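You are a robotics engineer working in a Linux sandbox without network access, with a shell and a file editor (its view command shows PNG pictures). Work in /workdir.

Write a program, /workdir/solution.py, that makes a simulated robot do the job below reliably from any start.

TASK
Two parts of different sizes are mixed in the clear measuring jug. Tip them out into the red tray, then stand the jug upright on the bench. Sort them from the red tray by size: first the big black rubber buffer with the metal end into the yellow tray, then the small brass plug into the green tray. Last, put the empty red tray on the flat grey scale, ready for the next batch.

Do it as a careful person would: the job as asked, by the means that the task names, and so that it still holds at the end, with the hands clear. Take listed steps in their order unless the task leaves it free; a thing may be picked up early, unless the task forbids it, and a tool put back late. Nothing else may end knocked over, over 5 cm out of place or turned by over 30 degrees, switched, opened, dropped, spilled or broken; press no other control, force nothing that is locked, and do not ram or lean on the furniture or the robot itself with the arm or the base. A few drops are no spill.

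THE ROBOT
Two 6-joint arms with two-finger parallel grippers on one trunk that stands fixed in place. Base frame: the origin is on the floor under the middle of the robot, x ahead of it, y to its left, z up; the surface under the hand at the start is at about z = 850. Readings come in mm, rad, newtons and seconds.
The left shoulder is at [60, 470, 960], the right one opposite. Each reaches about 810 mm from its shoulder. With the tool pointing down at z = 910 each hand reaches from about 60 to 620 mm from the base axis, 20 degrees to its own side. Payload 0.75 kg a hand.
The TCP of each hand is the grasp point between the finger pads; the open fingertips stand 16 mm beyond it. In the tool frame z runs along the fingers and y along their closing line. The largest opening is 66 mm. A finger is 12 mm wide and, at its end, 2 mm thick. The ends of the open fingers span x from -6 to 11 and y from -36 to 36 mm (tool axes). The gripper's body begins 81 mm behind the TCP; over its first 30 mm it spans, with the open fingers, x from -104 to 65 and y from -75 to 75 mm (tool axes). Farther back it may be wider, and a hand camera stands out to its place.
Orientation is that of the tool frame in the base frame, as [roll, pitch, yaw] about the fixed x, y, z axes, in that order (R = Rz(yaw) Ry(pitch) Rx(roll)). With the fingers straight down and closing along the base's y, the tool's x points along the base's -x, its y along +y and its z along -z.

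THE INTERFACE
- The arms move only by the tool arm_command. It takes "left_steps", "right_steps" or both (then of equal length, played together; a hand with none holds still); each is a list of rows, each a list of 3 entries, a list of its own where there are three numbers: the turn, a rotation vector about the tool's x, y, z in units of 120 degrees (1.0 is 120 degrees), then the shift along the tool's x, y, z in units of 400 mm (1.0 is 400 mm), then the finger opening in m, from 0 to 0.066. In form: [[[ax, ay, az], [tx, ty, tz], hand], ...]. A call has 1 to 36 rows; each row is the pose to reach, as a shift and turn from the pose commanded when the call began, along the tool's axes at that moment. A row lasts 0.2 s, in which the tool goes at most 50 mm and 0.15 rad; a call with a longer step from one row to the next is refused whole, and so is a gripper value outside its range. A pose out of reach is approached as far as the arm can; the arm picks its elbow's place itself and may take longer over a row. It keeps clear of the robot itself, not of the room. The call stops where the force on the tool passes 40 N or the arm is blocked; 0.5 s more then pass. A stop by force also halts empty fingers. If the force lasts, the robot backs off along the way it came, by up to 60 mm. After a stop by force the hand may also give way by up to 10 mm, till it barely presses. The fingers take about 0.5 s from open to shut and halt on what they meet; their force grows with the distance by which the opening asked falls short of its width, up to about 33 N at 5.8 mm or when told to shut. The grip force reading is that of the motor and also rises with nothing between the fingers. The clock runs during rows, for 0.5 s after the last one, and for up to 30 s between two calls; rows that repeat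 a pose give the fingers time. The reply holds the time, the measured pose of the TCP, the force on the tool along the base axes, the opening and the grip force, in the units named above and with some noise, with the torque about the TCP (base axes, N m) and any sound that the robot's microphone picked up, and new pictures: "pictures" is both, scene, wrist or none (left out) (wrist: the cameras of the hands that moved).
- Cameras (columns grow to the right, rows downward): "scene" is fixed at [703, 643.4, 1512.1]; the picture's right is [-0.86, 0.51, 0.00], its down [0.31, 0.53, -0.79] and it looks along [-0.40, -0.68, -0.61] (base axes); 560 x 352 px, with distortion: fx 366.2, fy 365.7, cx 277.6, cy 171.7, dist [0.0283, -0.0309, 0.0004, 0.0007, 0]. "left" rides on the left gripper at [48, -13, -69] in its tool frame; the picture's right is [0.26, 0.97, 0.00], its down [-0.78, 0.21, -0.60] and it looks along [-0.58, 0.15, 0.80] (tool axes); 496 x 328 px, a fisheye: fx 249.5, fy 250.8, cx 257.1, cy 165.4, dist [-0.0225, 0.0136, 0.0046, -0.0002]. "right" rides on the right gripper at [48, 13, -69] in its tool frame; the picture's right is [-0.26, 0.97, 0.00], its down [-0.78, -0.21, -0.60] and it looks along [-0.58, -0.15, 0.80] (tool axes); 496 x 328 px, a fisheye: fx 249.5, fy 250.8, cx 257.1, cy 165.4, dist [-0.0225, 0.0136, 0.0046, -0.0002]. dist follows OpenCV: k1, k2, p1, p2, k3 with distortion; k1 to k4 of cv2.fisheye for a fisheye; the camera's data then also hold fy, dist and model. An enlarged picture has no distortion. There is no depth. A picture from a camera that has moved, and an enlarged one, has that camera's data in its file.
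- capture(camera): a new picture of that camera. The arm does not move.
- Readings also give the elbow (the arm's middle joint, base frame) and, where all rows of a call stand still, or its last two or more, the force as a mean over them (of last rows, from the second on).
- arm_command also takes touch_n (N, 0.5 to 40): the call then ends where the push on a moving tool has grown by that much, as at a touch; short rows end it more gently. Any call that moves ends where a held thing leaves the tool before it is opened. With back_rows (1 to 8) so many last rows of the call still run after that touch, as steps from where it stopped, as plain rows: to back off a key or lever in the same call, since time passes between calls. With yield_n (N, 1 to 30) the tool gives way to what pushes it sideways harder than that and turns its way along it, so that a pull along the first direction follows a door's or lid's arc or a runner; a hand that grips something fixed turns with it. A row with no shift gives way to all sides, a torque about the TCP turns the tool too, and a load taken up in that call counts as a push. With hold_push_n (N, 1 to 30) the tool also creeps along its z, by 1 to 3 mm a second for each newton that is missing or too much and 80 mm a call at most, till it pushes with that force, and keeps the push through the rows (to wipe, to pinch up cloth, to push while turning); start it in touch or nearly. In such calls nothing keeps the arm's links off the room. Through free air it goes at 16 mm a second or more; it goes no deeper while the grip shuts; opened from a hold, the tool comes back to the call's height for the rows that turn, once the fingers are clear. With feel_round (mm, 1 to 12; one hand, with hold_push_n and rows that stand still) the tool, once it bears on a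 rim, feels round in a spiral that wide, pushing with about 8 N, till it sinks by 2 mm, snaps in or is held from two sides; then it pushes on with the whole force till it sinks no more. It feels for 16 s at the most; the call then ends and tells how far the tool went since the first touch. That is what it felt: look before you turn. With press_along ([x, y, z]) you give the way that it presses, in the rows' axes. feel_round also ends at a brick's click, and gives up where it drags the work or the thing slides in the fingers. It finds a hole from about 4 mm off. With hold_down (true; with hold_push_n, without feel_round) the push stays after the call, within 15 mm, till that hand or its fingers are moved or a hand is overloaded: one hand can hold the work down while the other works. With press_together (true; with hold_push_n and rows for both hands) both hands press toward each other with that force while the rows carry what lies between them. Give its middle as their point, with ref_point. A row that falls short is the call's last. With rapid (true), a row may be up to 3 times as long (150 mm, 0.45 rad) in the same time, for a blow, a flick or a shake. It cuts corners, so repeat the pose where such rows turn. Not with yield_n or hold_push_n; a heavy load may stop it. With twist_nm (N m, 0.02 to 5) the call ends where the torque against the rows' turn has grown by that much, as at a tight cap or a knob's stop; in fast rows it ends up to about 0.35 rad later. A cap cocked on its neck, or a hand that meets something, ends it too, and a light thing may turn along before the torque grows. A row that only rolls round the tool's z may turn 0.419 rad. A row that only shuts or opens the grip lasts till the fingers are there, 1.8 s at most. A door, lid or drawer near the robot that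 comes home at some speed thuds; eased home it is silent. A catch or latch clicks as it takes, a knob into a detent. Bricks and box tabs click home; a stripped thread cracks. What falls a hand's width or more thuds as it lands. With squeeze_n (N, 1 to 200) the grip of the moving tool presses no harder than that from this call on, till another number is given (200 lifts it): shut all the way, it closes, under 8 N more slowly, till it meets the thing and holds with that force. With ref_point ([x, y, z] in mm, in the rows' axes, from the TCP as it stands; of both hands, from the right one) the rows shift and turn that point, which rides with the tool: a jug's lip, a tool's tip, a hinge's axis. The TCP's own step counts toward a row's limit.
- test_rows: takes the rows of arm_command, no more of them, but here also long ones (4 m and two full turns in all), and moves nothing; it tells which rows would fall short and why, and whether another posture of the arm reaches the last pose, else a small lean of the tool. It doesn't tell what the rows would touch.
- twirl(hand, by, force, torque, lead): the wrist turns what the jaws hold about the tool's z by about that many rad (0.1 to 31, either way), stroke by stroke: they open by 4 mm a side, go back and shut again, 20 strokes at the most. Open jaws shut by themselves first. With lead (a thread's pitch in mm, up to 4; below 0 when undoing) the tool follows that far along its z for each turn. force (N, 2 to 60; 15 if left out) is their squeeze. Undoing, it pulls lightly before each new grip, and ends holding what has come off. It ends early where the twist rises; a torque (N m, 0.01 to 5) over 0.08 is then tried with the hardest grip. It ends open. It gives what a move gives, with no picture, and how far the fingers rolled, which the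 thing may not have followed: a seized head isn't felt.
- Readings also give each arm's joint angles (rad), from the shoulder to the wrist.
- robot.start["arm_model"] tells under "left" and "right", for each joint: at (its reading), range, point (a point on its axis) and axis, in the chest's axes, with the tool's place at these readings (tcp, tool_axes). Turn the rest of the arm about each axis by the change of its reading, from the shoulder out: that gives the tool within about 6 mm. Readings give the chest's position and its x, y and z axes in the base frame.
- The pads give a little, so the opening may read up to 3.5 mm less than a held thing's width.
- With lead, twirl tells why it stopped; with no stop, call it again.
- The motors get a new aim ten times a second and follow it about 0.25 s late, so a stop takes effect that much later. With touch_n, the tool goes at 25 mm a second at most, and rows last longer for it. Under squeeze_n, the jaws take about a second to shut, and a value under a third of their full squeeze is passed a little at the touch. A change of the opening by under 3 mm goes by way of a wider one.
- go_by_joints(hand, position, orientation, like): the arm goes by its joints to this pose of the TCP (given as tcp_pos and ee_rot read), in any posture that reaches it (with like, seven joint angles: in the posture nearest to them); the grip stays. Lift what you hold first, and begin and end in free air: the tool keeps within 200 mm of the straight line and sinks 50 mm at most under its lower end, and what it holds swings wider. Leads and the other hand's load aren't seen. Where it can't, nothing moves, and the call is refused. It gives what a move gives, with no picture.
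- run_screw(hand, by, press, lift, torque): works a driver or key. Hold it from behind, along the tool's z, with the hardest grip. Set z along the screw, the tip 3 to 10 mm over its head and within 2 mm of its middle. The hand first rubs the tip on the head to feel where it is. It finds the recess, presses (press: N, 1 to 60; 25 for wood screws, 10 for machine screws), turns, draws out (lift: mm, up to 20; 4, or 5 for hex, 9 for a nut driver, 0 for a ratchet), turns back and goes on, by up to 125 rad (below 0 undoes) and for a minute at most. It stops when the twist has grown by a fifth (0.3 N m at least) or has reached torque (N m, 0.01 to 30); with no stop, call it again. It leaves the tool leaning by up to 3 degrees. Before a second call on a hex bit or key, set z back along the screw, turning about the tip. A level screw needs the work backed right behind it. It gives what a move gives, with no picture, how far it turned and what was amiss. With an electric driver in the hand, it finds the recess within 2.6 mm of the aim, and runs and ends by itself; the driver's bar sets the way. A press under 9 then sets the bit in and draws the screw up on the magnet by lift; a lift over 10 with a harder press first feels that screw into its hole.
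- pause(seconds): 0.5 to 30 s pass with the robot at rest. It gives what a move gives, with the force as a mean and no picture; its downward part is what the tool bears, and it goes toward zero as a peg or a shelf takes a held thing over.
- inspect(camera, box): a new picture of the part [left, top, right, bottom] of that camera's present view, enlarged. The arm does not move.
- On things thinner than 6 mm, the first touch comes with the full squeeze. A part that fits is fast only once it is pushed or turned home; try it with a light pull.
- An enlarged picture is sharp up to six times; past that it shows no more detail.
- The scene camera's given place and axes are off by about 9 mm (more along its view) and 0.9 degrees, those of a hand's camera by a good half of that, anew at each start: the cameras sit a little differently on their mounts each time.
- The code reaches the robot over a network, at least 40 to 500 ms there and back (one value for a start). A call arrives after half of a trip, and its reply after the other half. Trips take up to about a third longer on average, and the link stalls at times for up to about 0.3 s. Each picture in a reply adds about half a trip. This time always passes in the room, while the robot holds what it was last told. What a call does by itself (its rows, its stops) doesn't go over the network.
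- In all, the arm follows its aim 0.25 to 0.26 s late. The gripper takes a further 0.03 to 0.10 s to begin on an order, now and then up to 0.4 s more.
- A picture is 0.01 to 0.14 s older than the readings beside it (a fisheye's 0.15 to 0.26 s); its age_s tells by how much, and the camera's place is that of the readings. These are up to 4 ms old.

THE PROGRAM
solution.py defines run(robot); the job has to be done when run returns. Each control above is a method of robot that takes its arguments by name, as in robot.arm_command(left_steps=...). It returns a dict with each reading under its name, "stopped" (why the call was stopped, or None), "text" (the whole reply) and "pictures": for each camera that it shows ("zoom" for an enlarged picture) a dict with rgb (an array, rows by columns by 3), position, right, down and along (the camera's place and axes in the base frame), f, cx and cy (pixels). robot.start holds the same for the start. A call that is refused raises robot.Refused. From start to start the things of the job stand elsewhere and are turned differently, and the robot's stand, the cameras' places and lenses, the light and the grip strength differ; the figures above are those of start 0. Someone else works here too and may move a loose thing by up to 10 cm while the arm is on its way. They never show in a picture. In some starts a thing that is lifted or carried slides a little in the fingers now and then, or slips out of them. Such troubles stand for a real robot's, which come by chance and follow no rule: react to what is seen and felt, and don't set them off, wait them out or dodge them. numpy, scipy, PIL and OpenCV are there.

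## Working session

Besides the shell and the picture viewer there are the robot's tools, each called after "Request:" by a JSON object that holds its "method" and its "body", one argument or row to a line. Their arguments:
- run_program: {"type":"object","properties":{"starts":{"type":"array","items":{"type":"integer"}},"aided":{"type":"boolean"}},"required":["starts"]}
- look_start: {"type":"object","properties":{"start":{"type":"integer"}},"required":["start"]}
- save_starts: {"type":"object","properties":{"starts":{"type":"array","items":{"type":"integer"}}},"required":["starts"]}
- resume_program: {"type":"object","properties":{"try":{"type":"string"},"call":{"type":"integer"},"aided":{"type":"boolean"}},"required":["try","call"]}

Start 0 reads:
clock: 0.0
left_tcp_pos: [282.3, 213.6, 1131.4]
left_ee_rot: [3.135, -0.009, 3.14]
left_ft_force: [-0.4, -0.6, 0.4]
left_wrist_torque: [0.01, 0.02, 0.01]
left_finger_gap: 66.2
left_grip_force: 0.0
left_joint angles: [0.855, -0.031, 0.0, 1.37, 0.002, 1.815, 0.853]
left_elbow: [94.6, 431.1, 1264.1]
right_tcp_pos: [300.6, -470.0, 1158.1]
right_ee_rot: [-3.14, -0.007, -3.138]
right_ft_force: [0.0, 0.6, 0.0]
right_wrist_torque: [0.0, -0.01, 0.0]
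right_finger_gap: 65.9
right_grip_force: 0.0
right_joint angles: [0.002, -0.335, 0.0, 1.585, -0.002, 1.901, -0.003]
right_elbow: [15.1, -468.9, 1263.0]
chest position: [-0.0, -0.1, 960.0]
chest axes: [[1.0, 0.0, 0.0], [0.0, 1.0, 0.0], [0.0, 0.0, 1.0]]
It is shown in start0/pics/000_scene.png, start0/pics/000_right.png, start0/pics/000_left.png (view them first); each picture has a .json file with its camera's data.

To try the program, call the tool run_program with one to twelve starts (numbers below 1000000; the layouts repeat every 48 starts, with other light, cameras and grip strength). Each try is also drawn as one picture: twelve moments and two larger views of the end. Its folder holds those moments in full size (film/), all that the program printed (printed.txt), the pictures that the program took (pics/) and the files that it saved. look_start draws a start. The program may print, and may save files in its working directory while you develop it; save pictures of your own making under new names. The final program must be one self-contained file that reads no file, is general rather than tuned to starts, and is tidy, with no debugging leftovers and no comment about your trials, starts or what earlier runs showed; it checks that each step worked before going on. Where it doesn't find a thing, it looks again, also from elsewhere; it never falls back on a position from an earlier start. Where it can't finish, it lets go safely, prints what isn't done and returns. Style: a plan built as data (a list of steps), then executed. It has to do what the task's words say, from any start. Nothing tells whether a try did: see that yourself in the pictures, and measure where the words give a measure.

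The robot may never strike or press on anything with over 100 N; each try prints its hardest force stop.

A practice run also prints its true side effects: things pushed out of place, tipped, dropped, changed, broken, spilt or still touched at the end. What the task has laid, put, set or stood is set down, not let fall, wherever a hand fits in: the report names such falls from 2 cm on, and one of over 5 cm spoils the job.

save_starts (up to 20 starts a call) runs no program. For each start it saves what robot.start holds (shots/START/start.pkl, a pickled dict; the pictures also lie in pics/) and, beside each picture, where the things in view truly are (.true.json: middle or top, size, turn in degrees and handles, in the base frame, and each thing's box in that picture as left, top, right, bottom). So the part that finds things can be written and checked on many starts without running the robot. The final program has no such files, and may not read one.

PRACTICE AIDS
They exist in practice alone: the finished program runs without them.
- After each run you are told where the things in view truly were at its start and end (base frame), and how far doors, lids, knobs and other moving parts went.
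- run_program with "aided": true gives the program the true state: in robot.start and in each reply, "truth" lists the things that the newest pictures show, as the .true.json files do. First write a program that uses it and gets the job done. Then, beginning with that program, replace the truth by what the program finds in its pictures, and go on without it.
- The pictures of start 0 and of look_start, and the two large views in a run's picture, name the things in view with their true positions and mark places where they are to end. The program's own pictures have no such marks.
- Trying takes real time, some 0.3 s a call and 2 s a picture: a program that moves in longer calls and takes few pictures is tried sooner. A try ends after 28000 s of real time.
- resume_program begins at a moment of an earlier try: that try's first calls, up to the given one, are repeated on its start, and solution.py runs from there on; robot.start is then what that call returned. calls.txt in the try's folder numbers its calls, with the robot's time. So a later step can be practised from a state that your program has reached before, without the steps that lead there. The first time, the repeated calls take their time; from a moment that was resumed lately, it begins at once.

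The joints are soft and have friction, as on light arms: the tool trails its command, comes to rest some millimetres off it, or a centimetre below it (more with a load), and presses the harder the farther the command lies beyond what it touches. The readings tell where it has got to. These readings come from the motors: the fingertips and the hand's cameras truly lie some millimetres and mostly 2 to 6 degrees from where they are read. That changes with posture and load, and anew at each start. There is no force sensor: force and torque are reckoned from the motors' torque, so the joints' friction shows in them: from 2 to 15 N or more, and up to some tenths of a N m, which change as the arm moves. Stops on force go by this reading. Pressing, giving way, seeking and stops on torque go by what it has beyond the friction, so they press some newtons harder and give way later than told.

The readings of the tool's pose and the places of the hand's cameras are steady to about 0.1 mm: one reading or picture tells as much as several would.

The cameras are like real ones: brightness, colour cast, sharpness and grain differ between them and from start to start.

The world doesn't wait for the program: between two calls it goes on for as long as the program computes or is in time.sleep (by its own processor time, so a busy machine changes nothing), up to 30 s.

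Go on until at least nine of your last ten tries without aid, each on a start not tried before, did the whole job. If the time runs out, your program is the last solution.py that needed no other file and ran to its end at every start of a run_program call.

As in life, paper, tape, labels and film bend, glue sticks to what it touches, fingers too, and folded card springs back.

```bash
cd /workdir; ls -laR . | head -50; cat start0/pics/*.json; nproc; free -g; python -V; pip list 2>/dev/null | head -50
```

```text
.:
total 16
drwxr-xr-x  4 agent agent 4096 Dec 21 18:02 .
drwxr-xr-x 22 root  root  4096 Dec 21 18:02 ..
drwxr-xr-x  2 agent agent 4096 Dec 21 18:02 pics
drwxr-xr-x  3 agent agent 4096 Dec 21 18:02 start0

./pics:
total 8
drwxr-xr-x 2 agent agent 4096 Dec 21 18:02 .
drwxr-xr-x 4 agent agent 4096 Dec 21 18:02 ..

./start0:
total 12
drwxr-xr-x 3 agent agent 4096 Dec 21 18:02 .
drwxr-xr-x 4 agent agent 4096 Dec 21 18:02 ..
drwxr-xr-x 2 agent agent 4096 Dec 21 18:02 pics

./start0/pics:
total 792
drwxr-xr-x 2 agent agent   4096 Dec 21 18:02 .
drwxr-xr-x 3 agent agent   4096 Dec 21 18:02 ..
-rw-r--r-- 1 agent agent    269 Jan  1  1970 000_left.json
-rw-r--r-- 1 agent agent 223451 Jan  1  1970 000_left.png
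-rw-r--r-- 1 agent agent    275 Jan  1  1970 000_right.json
-rw-r--r-- 1 agent agent 234301 Jan  1  1970 000_right.png
-rw-r--r-- 1 agent agent    273 Jan  1  1970 000_scene.json
-rw-r--r-- 1 agent agent 324730 Jan  1  1970 000_scene.png
{"position": [234.6, 201.0, 1201.4], "right": [-0.255, 0.9669, 0.0101], "down": [0.7815, 0.2, 0.5911], "along": [0.5695, 0.1586, -0.8065], "f": 249.5, "cx": 257.1, "cy": 165.4, "fy": 250.8, "dist": [-0.0225, 0.0136, 0.0046, -0.0002], "model": "fisheye", "age_s": 0.184}{"position": [252.9, -457.2, 1229.0], "right": [0.2529, 0.9675, -0.0029], "down": [0.7811, -0.2024, 0.5906], "along": [0.5708, -0.1516, -0.807], "f": 249.5, "cx": 257.1, "cy": 165.4, "fy": 250.8, "dist": [-0.0225, 0.0136, 0.0046, -0.0002], "model": "fisheye", "age_s": 0.195}{"position": [703.0, 643.4, 1512.1], "right": [-0.8608, 0.5089, 0.0], "down": [0.3128, 0.5291, -0.7888], "along": [-0.4014, -0.679, -0.6147], "f": 366.2, "cx": 277.6, "cy": 171.7, "fy": 365.7, "dist": [0.0283, -0.0309, 0.0004, 0.0007, 0], "model": "radial", "age_s": 0.041}2
               total        used        free      shared  buff/cache   available
Mem:               3           0           3           0           0           3
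Swap:              0           0           0
Python 3.13.15
```

View /workdir/start0/pics/000_scene.png

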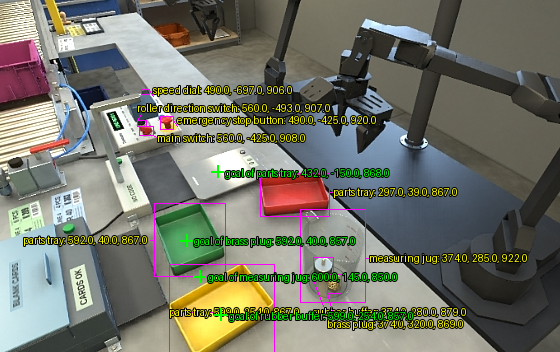

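View /workdir/start0/pics/000_left.png

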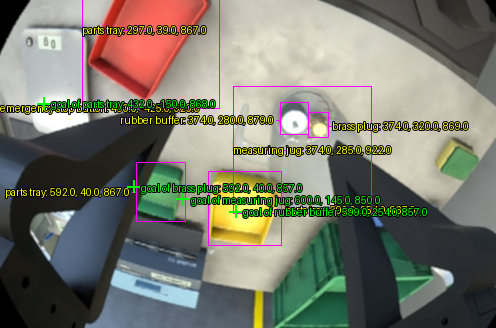

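View /workdir/start0/pics/000_right.png

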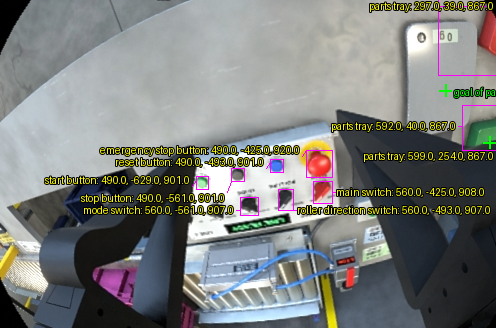

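Request:
{"method": "save_starts", "body": {
  "starts": [0,1,2,3,4,5,6,7,8,9,10,11,12,13,14,15,16,17,18,19]
}}

```text
shots/0: start.pkl, pics/000_scene.true.json, pics/000_right.true.json, pics/000_left.true.json
shots/1: start.pkl, pics/000_scene.true.json, pics/000_right.true.json, pics/000_left.true.json
shots/2: start.pkl, pics/000_scene.true.json, pics/000_right.true.json, pics/000_left.true.json
shots/3: start.pkl, pics/000_scene.true.json, pics/000_right.true.json, pics/000_left.true.json
shots/4: start.pkl, pics/000_scene.true.json, pics/000_right.true.json, pics/000_left.true.json
shots/5: start.pkl, pics/000_scene.true.json, pics/000_right.true.json, pics/000_left.true.json
shots/6: start.pkl, pics/000_scene.true.json, pics/000_right.true.json, pics/000_left.true.json
shots/7: start.pkl, pics/000_scene.true.json, pics/000_right.true.json, pics/000_left.true.json
shots/8: start.pkl, pics/000_scene.true.json, pics/000_right.true.json, pics/000_left.true.json
shots/9: start.pkl, pics/000_scene.true.json, pics/000_right.true.json, pics/000_left.true.json
shots/10: start.pkl, pics/000_scene.true.json, pics/000_right.true.json, pics/000_left.true.json
shots/11: start.pkl, pics/000_scene.true.json, pics/000_right.true.json, pics/000_left.true.json
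shots/12: start.pkl, pics/000_scene.true.json, pics/000_right.true.json, pics/000_left.true.json
shots/13: start.pkl, pics/000_scene.true.json, pics/000_right.true.json, pics/000_left.true.json
shots/14: start.pkl, pics/000_scene.true.json, pics/000_right.true.json, pics/000_left.true.json
shots/15: start.pkl, pics/000_scene.true.json, pics/000_right.true.json, pics/000_left.true.json
shots/16: start.pkl, pics/000_scene.true.json, pics/000_right.true.json, pics/000_left.true.json
shots/17: start.pkl, pics/000_scene.true.json, pics/000_right.true.json, pics/000_left.true.json
shots/18: start.pkl, pics/000_scene.true.json, pics/000_right.true.json, pics/000_left.true.json
shots/19: start.pkl, pics/000_scene.true.json, pics/000_right.true.json, pics/000_left.true.json
```

```bash
cd /workdir; ls -R shots | head -40; cat shots/0/pics/*scene.true.json; python -c "
import numpy, scipy, cv2, PIL; print(numpy.__version__, scipy.__version__, cv2.__version__, PIL.__version__)"
```

```text
shots:
0
1
10
11
12
13
14
15
16
17
18
19
2
3
4
5
6
7
8
9

shots/0:
pics
start.pkl

shots/0/pics:
000_left.json
000_left.png
000_left.true.json
000_right.json
000_right.png
000_right.true.json
000_scene.json
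000_scene.png
000_scene.true.json

shots/1:
pics
start.pkl
{"time_s": 0.0, "things": [{"name": "measuring jug", "centre": [374.0, 285.0, 922.0], "size": [173.0, 120.0, 145.0], "yaw": -90.0, "tilt": 0, "foot_top_z": [850.0, 995.0], "handles": [[374.0, 205.0, 930.0]], "box": [300, 209, 365, 302]}, {"name": "parts tray", "centre": [297.0, 39.0, 867.0], "size": [170.0, 120.0, 35.0], "yaw": 157.0, "tilt": 0, "foot_top_z": [850.0, 885.0], "box": [260, 173, 329, 216]}, {"name": "packing top", "top": [600.0, 145.0, 850.0], "size": [1200.0, 780.0], "yaw": -90.0}, {"name": "rubber buffer", "centre": [374.0, 280.0, 879.0], "size": [40.0, 40.0, 50.0], "yaw": -90.0, "tilt": 0, "foot_top_z": [854.0, 904.0], "box": [313, 257, 333, 280]}, {"name": "parts tray", "centre": [599.0, 254.0, 867.0], "size": [170.0, 120.0, 35.0], "yaw": -175.0, "tilt": 0, "foot_top_z": [850.0, 885.0], "box": [169, 264, 274, 353]}, {"name": "brass plug", "centre": [374.0, 320.0, 869.0], "size": [31.0, 27.0, 30.0], "yaw": -90.0, "tilt": 0, "foot_top_z": [854.0, 884.0], "box": [327, 274, 341, 293]}, {"name": "parts tray", "centre": [592.0, 40.0, 867.0], "size": [170.0, 120.0, 35.0], "yaw": -93.0, "tilt": 0, "foot_top_z": [850.0, 885.0], "box": [154, 203, 225, 276]}, {"name": "flat scale pan", "top": [432.0, -150.0, 868.0], "size": [146.0, 140.0], "yaw": -90.0}, {"name": "emergency stop button", "centre": [490.0, -425.0, 920.0], "handles": [[490.0, -425.0, 927.0]], "moves": "slides", "axis": [0.0, 0.0, -1.0], "now": 0.0, "shut_open": [0.0, 8.0], "box": [160, 116, 173, 129]}, {"name": "reset button", "centre": [490.0, -493.0, 901.0], "handles": [[490.0, -493.0, 906.0]], "moves": "slides", "axis": [0.0, 0.0, -1.0], "now": -0.0, "shut_open": [0.0, 4.0]}, {"name": "stop button", "centre": [490.0, -561.0, 901.0], "handles":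 [[490.0, -561.0, 906.0]], "moves": "slides", "axis": [0.0, 0.0, -1.0], "now": -0.0, "shut_open": [0.0, 4.0]}, {"name": "start button", "centre": [490.0, -629.0, 901.0], "handles": [[490.0, -629.0, 906.0]], "moves": "slides", "axis": [0.0, 0.0, -1.0], "now": -0.0, "shut_open": [0.0, 4.0]}, {"name": "roller direction switch", "centre": [560.0, -493.0, 907.0], "handles": [[560.0, -493.0, 913.0]], "moves": "turns", "axis": [0.0, 0.0, -1.0], "pivot": [560.0, -493.0, 895.0], "now": 90.0, "shut_open": [0.0, 90.0], "box": [137, 120, 146, 126]}, {"name": "main switch", "centre": [560.0, -425.0, 908.0], "handles": [[560.0, -425.0, 913.0]], "moves": "turns", "axis": [0.0, 0.0, -1.0], "pivot": [560.0, -425.0, 895.0], "now": 90.0, "shut_open": [0.0, 90.0], "box": [139, 126, 153, 135]}, {"name": "mode switch", "centre": [560.0, -561.0, 907.0], "handles": [[560.0, -561.0, 913.0]], "moves": "turns", "axis": [0.0, 0.0, -1.0], "pivot": [560.0, -561.0, 895.0], "now": 0.0, "shut_open": [0.0, 90.0]}, {"name": "speed dial", "centre": [490.0, -697.0, 906.0], "handles": [[490.0, -697.0, 913.0]], "moves": "turns", "axis": [0.0, 0.0, -1.0], "pivot": [490.0, -697.0, 895.0], "now": 45.0, "shut_open": [0.0, 90.0], "box": [141, 89, 149, 94]}]}2.3.5 1.16.1 4.12.0 12.3.0
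```

Request:
{"method": "save_starts", "body": {
  "starts": [20,21,22,23,24,25,26,27,28,29,30,31,32,33,34,35,36,37,38,39]
}}

```text
shots/20: start.pkl, pics/000_scene.true.json, pics/000_right.true.json, pics/000_left.true.json
shots/21: start.pkl, pics/000_scene.true.json, pics/000_right.true.json, pics/000_left.true.json
shots/22: start.pkl, pics/000_scene.true.json, pics/000_right.true.json, pics/000_left.true.json
shots/23: start.pkl, pics/000_scene.true.json, pics/000_right.true.json, pics/000_left.true.json
shots/24: start.pkl, pics/000_scene.true.json, pics/000_right.true.json, pics/000_left.true.json
shots/25: start.pkl, pics/000_scene.true.json, pics/000_right.true.json, pics/000_left.true.json
shots/26: start.pkl, pics/000_scene.true.json, pics/000_right.true.json, pics/000_left.true.json
shots/27: start.pkl, pics/000_scene.true.json, pics/000_right.true.json, pics/000_left.true.json
shots/28: start.pkl, pics/000_scene.true.json, pics/000_right.true.json, pics/000_left.true.json
shots/29: start.pkl, pics/000_scene.true.json, pics/000_right.true.json, pics/000_left.true.json
shots/30: start.pkl, pics/000_scene.true.json, pics/000_right.true.json, pics/000_left.true.json
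shots/31: start.pkl, pics/000_scene.true.json, pics/000_right.true.json, pics/000_left.true.json
shots/32: start.pkl, pics/000_scene.true.json, pics/000_right.true.json, pics/000_left.true.json
shots/33: start.pkl, pics/000_scene.true.json, pics/000_right.true.json, pics/000_left.true.json
shots/34: start.pkl, pics/000_scene.true.json, pics/000_right.true.json, pics/000_left.true.json
shots/35: start.pkl, pics/000_scene.true.json, pics/000_right.true.json, pics/000_left.true.json
shots/36: start.pkl, pics/000_scene.true.json, pics/000_right.true.json, pics/000_left.true.json
shots/37: start.pkl, pics/000_scene.true.json, pics/000_right.true.json, pics/000_left.true.json
shots/38: start.pkl, pics/000_scene.true.json, pics/000_right.true.json, pics/000_left.true.json
shots/39: start.pkl, pics/000_scene.true.json, pics/000_right.true.json, pics/000_left.true.json
```

Request:
{"method": "save_starts", "body": {
  "starts": [40,41,42,43,44,45,46,47]
}}

```text
shots/40: start.pkl, pics/000_scene.true.json, pics/000_right.true.json, pics/000_left.true.json
shots/41: start.pkl, pics/000_scene.true.json, pics/000_right.true.json, pics/000_left.true.json
shots/42: start.pkl, pics/000_scene.true.json, pics/000_right.true.json, pics/000_left.true.json
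shots/43: start.pkl, pics/000_scene.true.json, pics/000_right.true.json, pics/000_left.true.json
shots/44: start.pkl, pics/000_scene.true.json, pics/000_right.true.json, pics/000_left.true.json
shots/45: start.pkl, pics/000_scene.true.json, pics/000_right.true.json, pics/000_left.true.json
shots/46: start.pkl, pics/000_scene.true.json, pics/000_right.true.json, pics/000_left.true.json
shots/47: start.pkl, pics/000_scene.true.json, pics/000_right.true.json, pics/000_left.true.json
```

```bash
cd /workdir; python -c "
import pickle
s=pickle.load(open('shots/0/start.pkl','rb'))
for k,v in s.items():
    if k=='pictures':
        for c,p in v.items(): print(c,{a:(b if a!='rgb' else b.shape) for a,b in p.items()})
    else: print(k,repr(v))
"
```

```text
stopped None
text 'clock: 0.0\nleft_tcp_pos: [282.3, 213.6, 1131.4]\nleft_ee_rot: [3.135, -0.009, 3.14]\nleft_ft_force: [-0.4, -0.6, 0.4]\nleft_wrist_torque: [0.01, 0.02, 0.01]\nleft_finger_gap: 66.2\nleft_grip_force: 0.0\nleft_joint angles: [0.855, -0.031, 0.0, 1.37, 0.002, 1.815, 0.853]\nleft_elbow: [94.6, 431.1, 1264.1]\nright_tcp_pos: [300.6, -470.0, 1158.1]\nright_ee_rot: [-3.14, -0.007, -3.138]\nright_ft_force: [0.0, 0.6, 0.0]\nright_wrist_torque: [0.0, -0.01, 0.0]\nright_finger_gap: 65.9\nright_grip_force: 0.0\nright_joint angles: [0.002, -0.335, 0.0, 1.585, -0.002, 1.901, -0.003]\nright_elbow: [15.1, -468.9, 1263.0]\nchest position: [-0.0, -0.1, 960.0]\nchest axes: [[1.0, 0.0, 0.0], [0.0, 1.0, 0.0], [0.0, 0.0, 1.0]]'
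clock 0.0
left_tcp_pos [282.3, 213.6, 1131.4]
left_ee_rot [3.135, -0.009, 3.14]
left_ft_force [-0.4, -0.6, 0.4]
left_wrist_torque [0.01, 0.02, 0.01]
left_finger_gap 66.2
left_grip_force 0.0
left_joint angles [0.855, -0.031, 0.0, 1.37, 0.002, 1.815, 0.853]
left_elbow [94.6, 431.1, 1264.1]
right_tcp_pos [300.6, -470.0, 1158.1]
right_ee_rot [-3.14, -0.007, -3.138]
right_ft_force [0.0, 0.6, 0.0]
right_wrist_torque [0.0, -0.01, 0.0]
right_finger_gap 65.9
right_grip_force 0.0
right_joint angles [0.002, -0.335, 0.0, 1.585, -0.002, 1.901, -0.003]
right_elbow [15.1, -468.9, 1263.0]
chest position [-0.0, -0.1, 960.0]
chest axes [[1.0, 0.0, 0.0], [0.0, 1.0, 0.0], [0.0, 0.0, 1.0]]
scene {'position': array([ 703. ,  643.4, 1512.1]), 'right': array([-0.8608,  0.5089,  0.    ]), 'down': array([ 0.3128,  0.5291, -0.7888]), 'along': array([-0.4014, -0.679 , -0.6147]), 'f': 366.2, 'cx': 277.6, 'cy': 171.7, 'fy': 365.7, 'dist': array([ 0.0283, -0.0309,  0.0004,  0.0007,  0.    ]), 'model': 'radial', 'age_s': 0.041, 'rgb': (352, 560, 3)}
right {'position': array([ 252.9, -457.2, 1229. ]), 'right': array([ 0.2529,  0.9675, -0.0029]), 'down': array([ 0.7811, -0.2024,  0.5906]), 'along': array([ 0.5708, -0.1516, -0.807 ]), 'f': 249.5, 'cx': 257.1, 'cy': 165.4, 'fy': 250.8, 'dist': array([-0.0225,  0.0136,  0.0046, -0.0002]), 'model': 'fisheye', 'age_s': 0.195, 'rgb': (328, 496, 3)}
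left {'position': array([ 234.6,  201. , 1201.4]), 'right': array([-0.255 ,  0.9669,  0.0101]), 'down': array([0.7815, 0.2   , 0.5911]), 'along': array([ 0.5695,  0.1586, -0.8065]), 'f': 249.5, 'cx': 257.1, 'cy': 165.4, 'fy': 250.8, 'dist': array([-0.0225,  0.0136,  0.0046, -0.0002]), 'model': 'fisheye', 'age_s': 0.184, 'rgb': (328, 496, 3)}
arm_model {'left': {'at': [0.85539, -0.03194, 0.0, 1.36956, 0.00227, 1.81602, 0.85416], 'range': [[-3.05433, 3.05433], [-1.81514, 1.22173], [0.0, 0.0], [0.03491, 3.10669], [-3.05433, 3.05433], [-1.8326, 2.19911], [-3.05433, 3.05433]], 'point': [[60.0, 470.0, -48.0], [60.0, 470.0, 0.0], [60.0, 470.0, 0.0], [92.7, 432.3, 301.8], [220.4, 285.4, 348.0], [284.2, 212.0, 371.1], [283.2, 212.8, 266.4]], 'axis': [[0.0, 0.0, -1.0], [0.7549, 0.6559, 0.0], [0.0, 0.0, 0.0], [0.7549, 0.6559, 0.0], [-0.6381, 0.7344, -0.2311], [0.7552, 0.6555, -0.0022], [0.0094, -0.0076, 0.9999]], 'slides': [False, False, False, False, False, False, False], 'tcp': [282.4, 213.5, 171.4], 'tool_axes': [[-1.0, 0.001, 0.0086], [0.0011, 1.0, 0.0076], [-0.0086, 0.0076, -0.9999]]}, 'right': {'at': [0.00087, -0.33563, 0.0, 1.58441, -0.00175, 1.90084, -0.00332], 'range': [[-3.05433, 3.05433], [-1.81514, 1.22173], [0.0, 0.0], [0.03491, 3.10669], [-3.05433, 3.05433], [-1.8326, 2.19911], [-3.05433, 3.05433]], 'point': [[60.0, -470.0, -48.1], [60.0, -470.0, 0.0], [60.0, -470.0, 0.0], [17.4, -470.0, 302.9], [207.2, -469.9, 366.1], [302.0, -469.8, 397.8], [301.2, -469.9, 293.0]], 'axis': [[0.0, 0.0, 1.0], [-0.0009, 1.0, 0.0], [0.0, 0.0, 0.0], [-0.0009, 1.0, 0.0], [0.9486, 0.0009, 0.3163], [-0.0004, 1.0, -0.0016], [-0.0082, -0.0016, -1.0]], 'slides': [False, False, False, False, False, False, False], 'tcp': [300.5, -470.1, 198.0], 'tool_axes': [[-1.0, -0.003, 0.0074], [-0.003, 1.0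, -0.0016], [-0.0074, -0.0016, -1.0]]}}
```

```bash
cd /workdir; mkdir -p dev; cat > dev/lay.py <<'E'
import pickle, json, numpy as np, cv2
for i in range(48):
    s=pickle.load(open(f'shots/{i}/start.pkl','rb'))
    th={}
    L=[]
    for c in ['scene','left','right']:
        for t in json.load(open(f'shots/{i}/pics/000_{c}.true.json'))['things']:
            k=(t['name'],tuple(t.get('centre',t.get('top'))))
            th[k]=t
    o=f"{i:2d} L{s['left_tcp_pos']} R{s['right_tcp_pos']} cam{s['pictures']['scene']['position']}\n"
    for k,t in sorted(th.items()):
        if 'moves' in t: continue
        o+=f"     {t['name'][:14]:14s} {k[1]} {t.get('size')} yaw {t.get('yaw')} tilt {t.get('tilt')} {t.get('handles','')}\n"
    print(o,end='')
E
python dev/lay.py > dev/lay.txt; head -150 dev/lay.txt
python - <<'E'
import pickle, numpy as np, cv2
for g in range(4):
    ims=[]
    for i in range(g*12,g*12+12):
        s=pickle.load(open(f'/workdir/shots/{i}/start.pkl','rb'))
        im=s['pictures']['scene']['rgb'][:,:,::-1].copy()
        cv2.putText(im,str(i),(5,25),0,0.8,(0,255,255),2)
        ims.append(im)
    cv2.imwrite(f'/workdir/dev/sc{g}.png',np.vstack([np.hstack(ims[r*3:r*3+3]) for r in range(4)]))
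E
```

```text
 0 L[282.3, 213.6, 1131.4] R[300.6, -470.0, 1158.1] cam[ 703.   643.4 1512.1]
     brass plug     (374.0, 320.0, 869.0) [31.0, 27.0, 30.0] yaw -90.0 tilt 0 
     flat scale pan (432.0, -150.0, 868.0) [146.0, 140.0] yaw -90.0 tilt None 
     measuring jug  (374.0, 285.0, 922.0) [173.0, 120.0, 145.0] yaw -90.0 tilt 0 [[374.0, 205.0, 930.0]]
     packing top    (600.0, 145.0, 850.0) [1200.0, 780.0] yaw -90.0 tilt None 
     parts tray     (297.0, 39.0, 867.0) [170.0, 120.0, 35.0] yaw 157.0 tilt 0 
     parts tray     (592.0, 40.0, 867.0) [170.0, 120.0, 35.0] yaw -93.0 tilt 0 
     parts tray     (599.0, 254.0, 867.0) [170.0, 120.0, 35.0] yaw -175.0 tilt 0 
     rubber buffer  (374.0, 280.0, 879.0) [40.0, 40.0, 50.0] yaw -90.0 tilt 0 
 1 L[274.3, 224.8, 1158.7] R[300.8, -470.0, 1158.4] cam[ 435.   480.9 1734.4]
     brass plug     (310.0, 320.0, 869.0) [31.0, 27.0, 30.0] yaw -90.0 tilt 0 
     flat scale pan (368.0, -150.0, 868.0) [146.0, 140.0] yaw -90.0 tilt None 
     measuring jug  (310.0, 285.0, 922.0) [173.0, 120.0, 145.0] yaw -90.0 tilt 0 [[310.0, 205.0, 930.0]]
     packing top    (650.0, 145.0, 850.0) [1200.0, 780.0] yaw -90.0 tilt None 
     parts tray     (316.0, 26.0, 867.0) [170.0, 120.0, 35.0] yaw 170.0 tilt 0 
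     parts tray     (527.0, 261.0, 867.0) [170.0, 120.0, 35.0] yaw 99.0 tilt 0 
     parts tray     (561.0, 22.0, 867.0) [170.0, 120.0, 35.0] yaw 101.0 tilt 0 
     rubber buffer  (310.0, 280.0, 879.0) [40.0, 40.0, 50.0] yaw -90.0 tilt 0 
 2 L[287.4, 207.4, 1131.7] R[283.4, -64.0, 1130.6] cam[ 650.   514.4 1597.7]
     brass plug     (353.0, 270.0, 869.0) [31.0, 27.0, 30.0] yaw -90.0 tilt 0 
     flat scale     (393.0, -200.0, 859.0) [170.0, 220.0, 18.0] yaw -90.0 tilt 0 
     flat scale pan (411.0, -200.0, 868.0) [146.0, 140.0] yaw -90.0 tilt None 
     measuring jug  (353.0, 235.0, 922.0) [173.0, 120.0, 145.0] yaw -90.0 tilt 0 [[353.0, 155.0, 930.0]]
     packing top    (600.0, 95.0, 850.0) [1200.0, 780.0] yaw -90.0 tilt None 
     parts tray     (278.0, 0.0, 867.0) [170.0, 120.0, 35.0] yaw -100.0 tilt 0 
     parts tray     (530.0, 197.0, 867.0) [170.0, 120.0, 35.0] yaw 152.0 tilt 0 
     parts tray     (547.0, 12.0, 867.0) [170.0, 120.0, 35.0] yaw 173.0 tilt 0 
     rubber buffer  (353.0, 230.0, 879.0) [40.0, 40.0, 50.0] yaw -90.0 tilt 0 
 3 L[293.6, 199.1, 1152.8] R[285.5, -53.4, 1132.7] cam[ 875.2   69.1 1626.9]
     brass plug     (320.0, 229.0, 869.0) [31.0, 27.0, 30.0] yaw -90.0 tilt 0 
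     flat scale     (360.0, -241.0, 859.0) [170.0, 220.0, 18.0] yaw -90.0 tilt 0 
     flat scale pan (378.0, -241.0, 868.0) [146.0, 140.0] yaw -90.0 tilt None 
     measuring jug  (320.0, 194.0, 922.0) [173.0, 120.0, 145.0] yaw -90.0 tilt 0 [[320.0, 114.0, 930.0]]
     packing top    (600.0, 95.0, 850.0) [1200.0, 780.0] yaw -90.0 tilt None 
     parts tray     (350.0, -27.0, 867.0) [170.0, 120.0, 35.0] yaw 56.0 tilt 0 
     parts tray     (510.0, 173.0, 867.0) [170.0, 120.0, 35.0] yaw -18.0 tilt 0 
     parts tray     (556.0, -21.0, 867.0) [170.0, 120.0, 35.0] yaw -106.0 tilt 0 
     rubber buffer  (320.0, 189.0, 879.0) [40.0, 40.0, 50.0] yaw -90.0 tilt 0 
 4 L[302.6, 183.8, 1153.9] R[279.8, -76.3, 1130.9] cam[ 627.8  355.2 1662.9]
     brass plug     (320.0, 209.0, 869.0) [31.0, 27.0, 30.0] yaw -90.0 tilt 0 
     flat scale     (360.0, -261.0, 859.0) [170.0, 220.0, 18.0] yaw -90.0 tilt 0 
     flat scale pan (378.0, -261.0, 868.0) [146.0, 140.0] yaw -90.0 tilt None 
     measuring jug  (320.0, 174.0, 922.0) [173.0, 120.0, 145.0] yaw -90.0 tilt 0 [[320.0, 94.0, 930.0]]
     packing top    (600.0, 95.0, 850.0) [1200.0, 780.0] yaw -90.0 tilt None 
     parts tray     (286.0, -63.0, 867.0) [170.0, 120.0, 35.0] yaw 14.0 tilt 0 
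     parts tray     (491.0, -47.0, 867.0) [170.0, 120.0, 35.0] yaw -5.0 tilt 0 
     parts tray     (528.0, 148.0, 867.0) [170.0, 120.0, 35.0] yaw 78.0 tilt 0 
     rubber buffer  (320.0, 169.0, 879.0) [40.0, 40.0, 50.0] yaw -90.0 tilt 0 
 5 L[258.1, 132.8, 1131.0] R[268.5, -109.5, 1131.1] cam[ 500.3  633.9 1467.4]
     brass plug     (394.0, 220.0, 869.0) [31.0, 27.0, 30.0] yaw -90.0 tilt 0 
     flat scale     (434.0, -250.0, 860.0) [170.0, 220.0, 18.0] yaw -90.0 tilt 1 
     flat scale pan (452.0, -250.0, 869.0) [146.0, 140.0] yaw -90.0 tilt None 
     measuring jug  (394.0, 185.0, 922.0) [173.0, 120.0, 145.0] yaw -90.0 tilt 0 [[394.0, 105.0, 930.0]]
     packing top    (600.0, 45.0, 850.0) [1200.0, 780.0] yaw -90.0 tilt None 
     parts tray     (299.0, -30.0, 867.0) [170.0, 120.0, 35.0] yaw 152.0 tilt 0 
     parts tray     (573.0, 145.0, 867.0) [170.0, 120.0, 35.0] yaw 149.0 tilt 0 
     parts tray     (588.0, -46.0, 867.0) [170.0, 120.0, 35.0] yaw 168.0 tilt 0 
     rubber buffer  (394.0, 180.0, 879.0) [40.0, 40.0, 50.0] yaw -90.0 tilt 0 
 6 L[264.2, 120.8, 1131.2] R[272.4, -99.9, 1130.3] cam[ 331.5  453.5 1683.8]
     brass plug     (286.0, 170.0, 869.0) [31.0, 27.0, 30.0] yaw -90.0 tilt 0 
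     flat scale     (326.0, -300.0, 859.0) [170.0, 220.0, 18.0] yaw -90.0 tilt 0 
     flat scale pan (344.0, -300.0, 868.0) [146.0, 140.0] yaw -90.0 tilt None 
     measuring jug  (286.0, 135.0, 922.0) [173.0, 120.0, 145.0] yaw -90.0 tilt 0 [[286.0, 55.0, 930.0]]
     packing top    (600.0, -5.0, 850.0) [1200.0, 780.0] yaw -90.0 tilt None 
     parts tray     (312.0, -106.0, 867.0) [170.0, 120.0, 35.0] yaw -15.0 tilt 0 
     parts tray     (451.0, 94.0, 867.0) [170.0, 120.0, 35.0] yaw -4.0 tilt 0 
     parts tray     (575.0, -132.0, 867.0) [170.0, 120.0, 35.0] yaw -22.0 tilt 0 
     rubber buffer  (286.0, 130.0, 879.0) [40.0, 40.0, 50.0] yaw -90.0 tilt 0 
 7 L[323.0, 265.5, 1132.3] R[300.4, -470.1, 1158.2] cam[-147.7  207.7 1696.5]
     brass plug     (253.0, 270.0, 869.0) [31.0, 27.0, 30.0] yaw -90.0 tilt 0 
     flat scale pan (311.0, -200.0, 868.0) [146.0, 140.0] yaw -90.0 tilt None 
     measuring jug  (253.0, 235.0, 922.0) [173.0, 120.0, 145.0] yaw -90.0 tilt 0 [[253.0, 155.0, 930.0]]
     packing top    (600.0, 95.0, 850.0) [1200.0, 780.0] yaw -90.0 tilt None 
     parts tray     (276.0, 20.0, 867.0) [170.0, 120.0, 35.0] yaw -8.0 tilt 0 
     parts tray     (427.0, 213.0, 867.0) [170.0, 120.0, 35.0] yaw 118.0 tilt 0 
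     parts tray     (540.0, -54.0, 867.0) [170.0, 120.0, 35.0] yaw -1.0 tilt 0 
     rubber buffer  (253.0, 230.0, 879.0) [40.0, 40.0, 50.0] yaw -90.0 tilt 0 
 8 L[310.1, 281.5, 1132.7] R[284.9, -55.9, 1130.3] cam[ 506.6  733.3 1487.2]
     brass plug     (431.0, 320.0, 869.0) [31.0, 27.0, 30.0] yaw -90.0 tilt 0 
     flat scale     (471.0, -150.0, 859.0) [170.0, 220.0, 18.0] yaw -90.0 tilt 0 
     flat scale pan (489.0, -150.0, 868.0) [146.0, 140.0] yaw -90.0 tilt None 
     measuring jug  (431.0, 285.0, 922.0) [173.0, 120.0, 145.0] yaw -90.0 tilt 0 [[431.0, 205.0, 930.0]]
     packing top    (650.0, 145.0, 850.0) [1200.0, 780.0] yaw -90.0 tilt None 
     parts tray     (358.0, 20.0, 867.0) [170.0, 120.0, 35.0] yaw 180.0 tilt 0 
     parts tray     (615.0, 252.0, 867.0) [170.0, 120.0, 35.0] yaw -172.0 tilt 0 
     parts tray     (635.0, 55.0, 867.0) [170.0, 120.0, 35.0] yaw 88.0 tilt 0 
     rubber buffer  (431.0, 280.0, 879.0) [40.0, 40.0, 50.0] yaw -90.0 tilt 0 
 9 L[259.6, 130.3, 1131.5] R[281.6, -70.6, 1130.1] cam[ 420.3  439.2 1667.3]
     brass plug     (320.0, 207.0, 869.0) [31.0, 27.0, 30.0] yaw -90.0 tilt 0 
     flat scale     (360.0, -263.0, 859.0) [170.0, 220.0, 18.0] yaw -90.0 tilt 0 
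     flat scale pan (378.0, -263.0, 868.0) [146.0, 140.0] yaw -90.0 tilt None 
     measuring jug  (320.0, 172.0, 922.0) [173.0, 120.0, 145.0] yaw -90.0 tilt 0 [[320.0, 92.0, 930.0]]
     packing top    (600.0, 95.0, 850.0) [1200.0, 780.0] yaw -90.0 tilt None 
     parts tray     (361.0, -69.0, 867.0) [170.0, 120.0, 35.0] yaw 175.0 tilt 0 
     parts tray     (485.0, 112.0, 867.0) [170.0, 120.0, 35.0] yaw -175.0 tilt 0 
     parts tray     (554.0, -35.0, 867.0) [170.0, 120.0, 35.0] yaw -177.0 tilt 0 
     rubber buffer  (320.0, 167.0, 879.0) [40.0, 40.0, 50.0] yaw -90.0 tilt 0 
10 L[304.1, 182.0, 1132.4] R[285.5, -53.0, 1130.1] cam[ 663.3  455.9 1634.1]
     brass plug     (320.0, 259.0, 869.0) [31.0, 27.0, 30.0] yaw -90.0 tilt 0 
     flat scale     (360.0, -211.0, 859.0) [170.0, 220.0, 18.0] yaw -90.0 tilt 0 
     flat scale pan (378.0, -211.0, 868.0) [146.0, 140.0] yaw -90.0 tilt None 
     measuring jug  (320.0, 224.0, 922.0) [173.0, 120.0, 145.0] yaw -90.0 tilt 0 [[320.0, 144.0, 930.0]]
     microfibre clo (515.0, 444.0, 862.0) None yaw None tilt None 
     packing top    (600.0, 45.0, 850.0) [1200.0, 780.0] yaw -90.0 tilt None 
     parts tray     (363.0, 1.0, 867.0) [170.0, 120.0, 35.0] yaw -6.0 tilt 0 
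     parts tray     (515.0, 189.0, 867.0) [170.0, 120.0, 35.0] yaw 144.0 tilt 0 
     parts tray     (562.0, -15.0, 867.0) [170.0, 120.0, 35.0] yaw 178.0 tilt 0 
     rubber buffer  (320.0, 219.0, 879.0) [40.0, 40.0, 50.0] yaw -90.0 tilt 0 
11 L[322.6, 266.6, 1132.4] R[300.4, -470.5, 1158.2] cam[ 778.4  458.3 1607. ]
     brass plug     (277.0, 320.0, 869.0) [31.0, 27.0, 30.0] yaw -90.0 tilt 0 
     flat scale pan (335.0, -150.0, 868.0) [146.0, 140.0] yaw -90.0 tilt None 
     measuring jug  (277.0, 285.0, 922.0) [173.0, 120.0, 145.0] yaw -90.0 tilt 0 [[277.0, 205.0, 930.0]]
     packing top    (600.0, 145.0, 850.0) [1200.0, 780.0] yaw -90.0 tilt None 
     parts tray     (332.0, 49.0, 867.0) [170.0, 120.0, 35.0] yaw 162.0 tilt 0 
     parts tray     (487.0, 263.0, 867.0) [170.0, 120.0, 35.0] yaw -67.0 tilt 0 
     parts tray     (546.0, 73.0, 867.0) [170.0, 120.0, 35.0] yaw 178.0 tilt 0 
     rubber buffer  (277.0, 280.0, 879.0) [40.0, 40.0, 50.0] yaw -90.0 tilt 0 
12 L[297.8, 193.0, 1131.8] R[300.5, -470.2, 1158.5] cam[ 489.2  400.3 1737. ]
     brass plug     (266.0, 270.0, 869.0) [31.0, 27.0, 30.0] yaw -90.0 tilt 0 
     flat scale pan (324.0, -200.0, 868.0) [146.0, 140.0] yaw -90.0 tilt None 
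     measuring jug  (266.0, 235.0, 922.0) [173.0, 120.0, 145.0] yaw -90.0 tilt 0 [[266.0, 155.0, 930.0]]
     packing top    (600.0, 95.0, 850.0) [1200.0, 780.0] yaw -90.0 tilt None 
     parts tray     (277.0, 11.0, 867.0) [170.0, 120.0, 35.0] yaw 175.0 tilt 0 
     parts tray     (420.0, 188.0, 867.0) [170.0, 120.0, 35.0] yaw 89.0 tilt 0 
     parts tray     (565.0, -17.0, 867.0) [170.0, 120.0, 35.0] yaw 154.0 tilt 0 
     rubber buffer  (266.0, 230.0, 879.0) [40.0, 40.0, 50.0] yaw -90.0 tilt 0 
13 L[285.9, 210.5, 1132.1] R[300.3, -469.8, 1158.2] cam[ 494.5  715.3 1454.5]
     brass plug     (320.0, 317.0, 869.0) [31.0, 27.0, 30.0] yaw -90.0 tilt 0 
     flat scale pan (378.0, -153.0, 868.0) [146.0, 140.0] yaw -90.0 tilt None 
     measuring jug  (320.0, 282.0, 922.0) [173.0, 120.0, 145.0] yaw -90.0 tilt 0 [[320.0, 202.0, 930.0]]
     packing top    (600.0, 95.0, 850.0) [1200.0, 780.0] yaw -90.0 tilt None 
     parts tray     (327.0, 31.0, 867.0) [170.0, 120.0, 35.0] yaw -169.0 tilt 0 
     parts tray     (523.0, 185.0, 867.0) [170.0, 120.0, 35.0] yaw 92.0 tilt 0 
     parts tray     (581.0, -43.0, 867.0) [170.0, 120.0, 35.0] yaw 10.0 tilt 0 
     rubber buffer  (320.0, 277.0, 879.0) [40.0, 40.0, 50.0] yaw -90.0 tilt 0 
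14 L[302.7, 185.5, 1152.3] R[300.6, -470.1, 1158.2] cam[ 809.   318.9 1682.6]
     brass plug     (373.0, 270.0, 869.0) [31.0, 27.0, 30.0] yaw -90.0 tilt 0 
     flat scale pan (431.0, -200.0, 868.0) [146.0, 140.0] yaw -90.0 tilt None 
     measuring jug  (373.0, 235.0, 922.0) [173.0, 120.0, 145.0] yaw -90.0 tilt 0 [[373.0, 155.0, 930.0]]
     packing top    (600.0, 95.0, 850.0) [1200.0, 780.0] yaw -90.0 tilt None 
     parts tray     (308.0, 3.0, 867.0) [170.0, 120.0, 35.0] yaw -156.0 tilt 0 
     parts tray     (570.0, 212.0, 867.0) [170.0, 120.0, 35.0] yaw 173.0 tilt 0 
     parts tray     (583.0, 0.0, 867.0) [170.0, 120.0, 35.0] yaw -90.0 tilt 0 
     rubber buffer  (373.0, 230.0, 879.0) [40.0, 40.0, 50.0] yaw -90.0 tilt 0 
15 L[301.0, 188.5, 1131.3] R[286.0, -52.4, 1131.9] cam[ 783.1  459.2 1562.8]
     brass plug     (361.0, 270.0, 869.0) [31.0, 27.0, 30.0] yaw -90.0 tilt 0 
     flat scale     (401.0, -200.0, 859.0) [170.0, 220.0, 18.0] yaw -90.0 tilt 0 
     flat scale pan (419.0, -200.0, 868.0) [146.0, 140.0] yaw -90.0 tilt None 
     measuring jug  (361.0, 235.0, 922.0) [173.0, 120.0, 145.0] yaw -90.0 tilt 0 [[361.0, 155.0, 930.0]]
     packing top    (600.0, 95.0, 850.0) [1200.0, 780.0] yaw -90.0 tilt None 
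```

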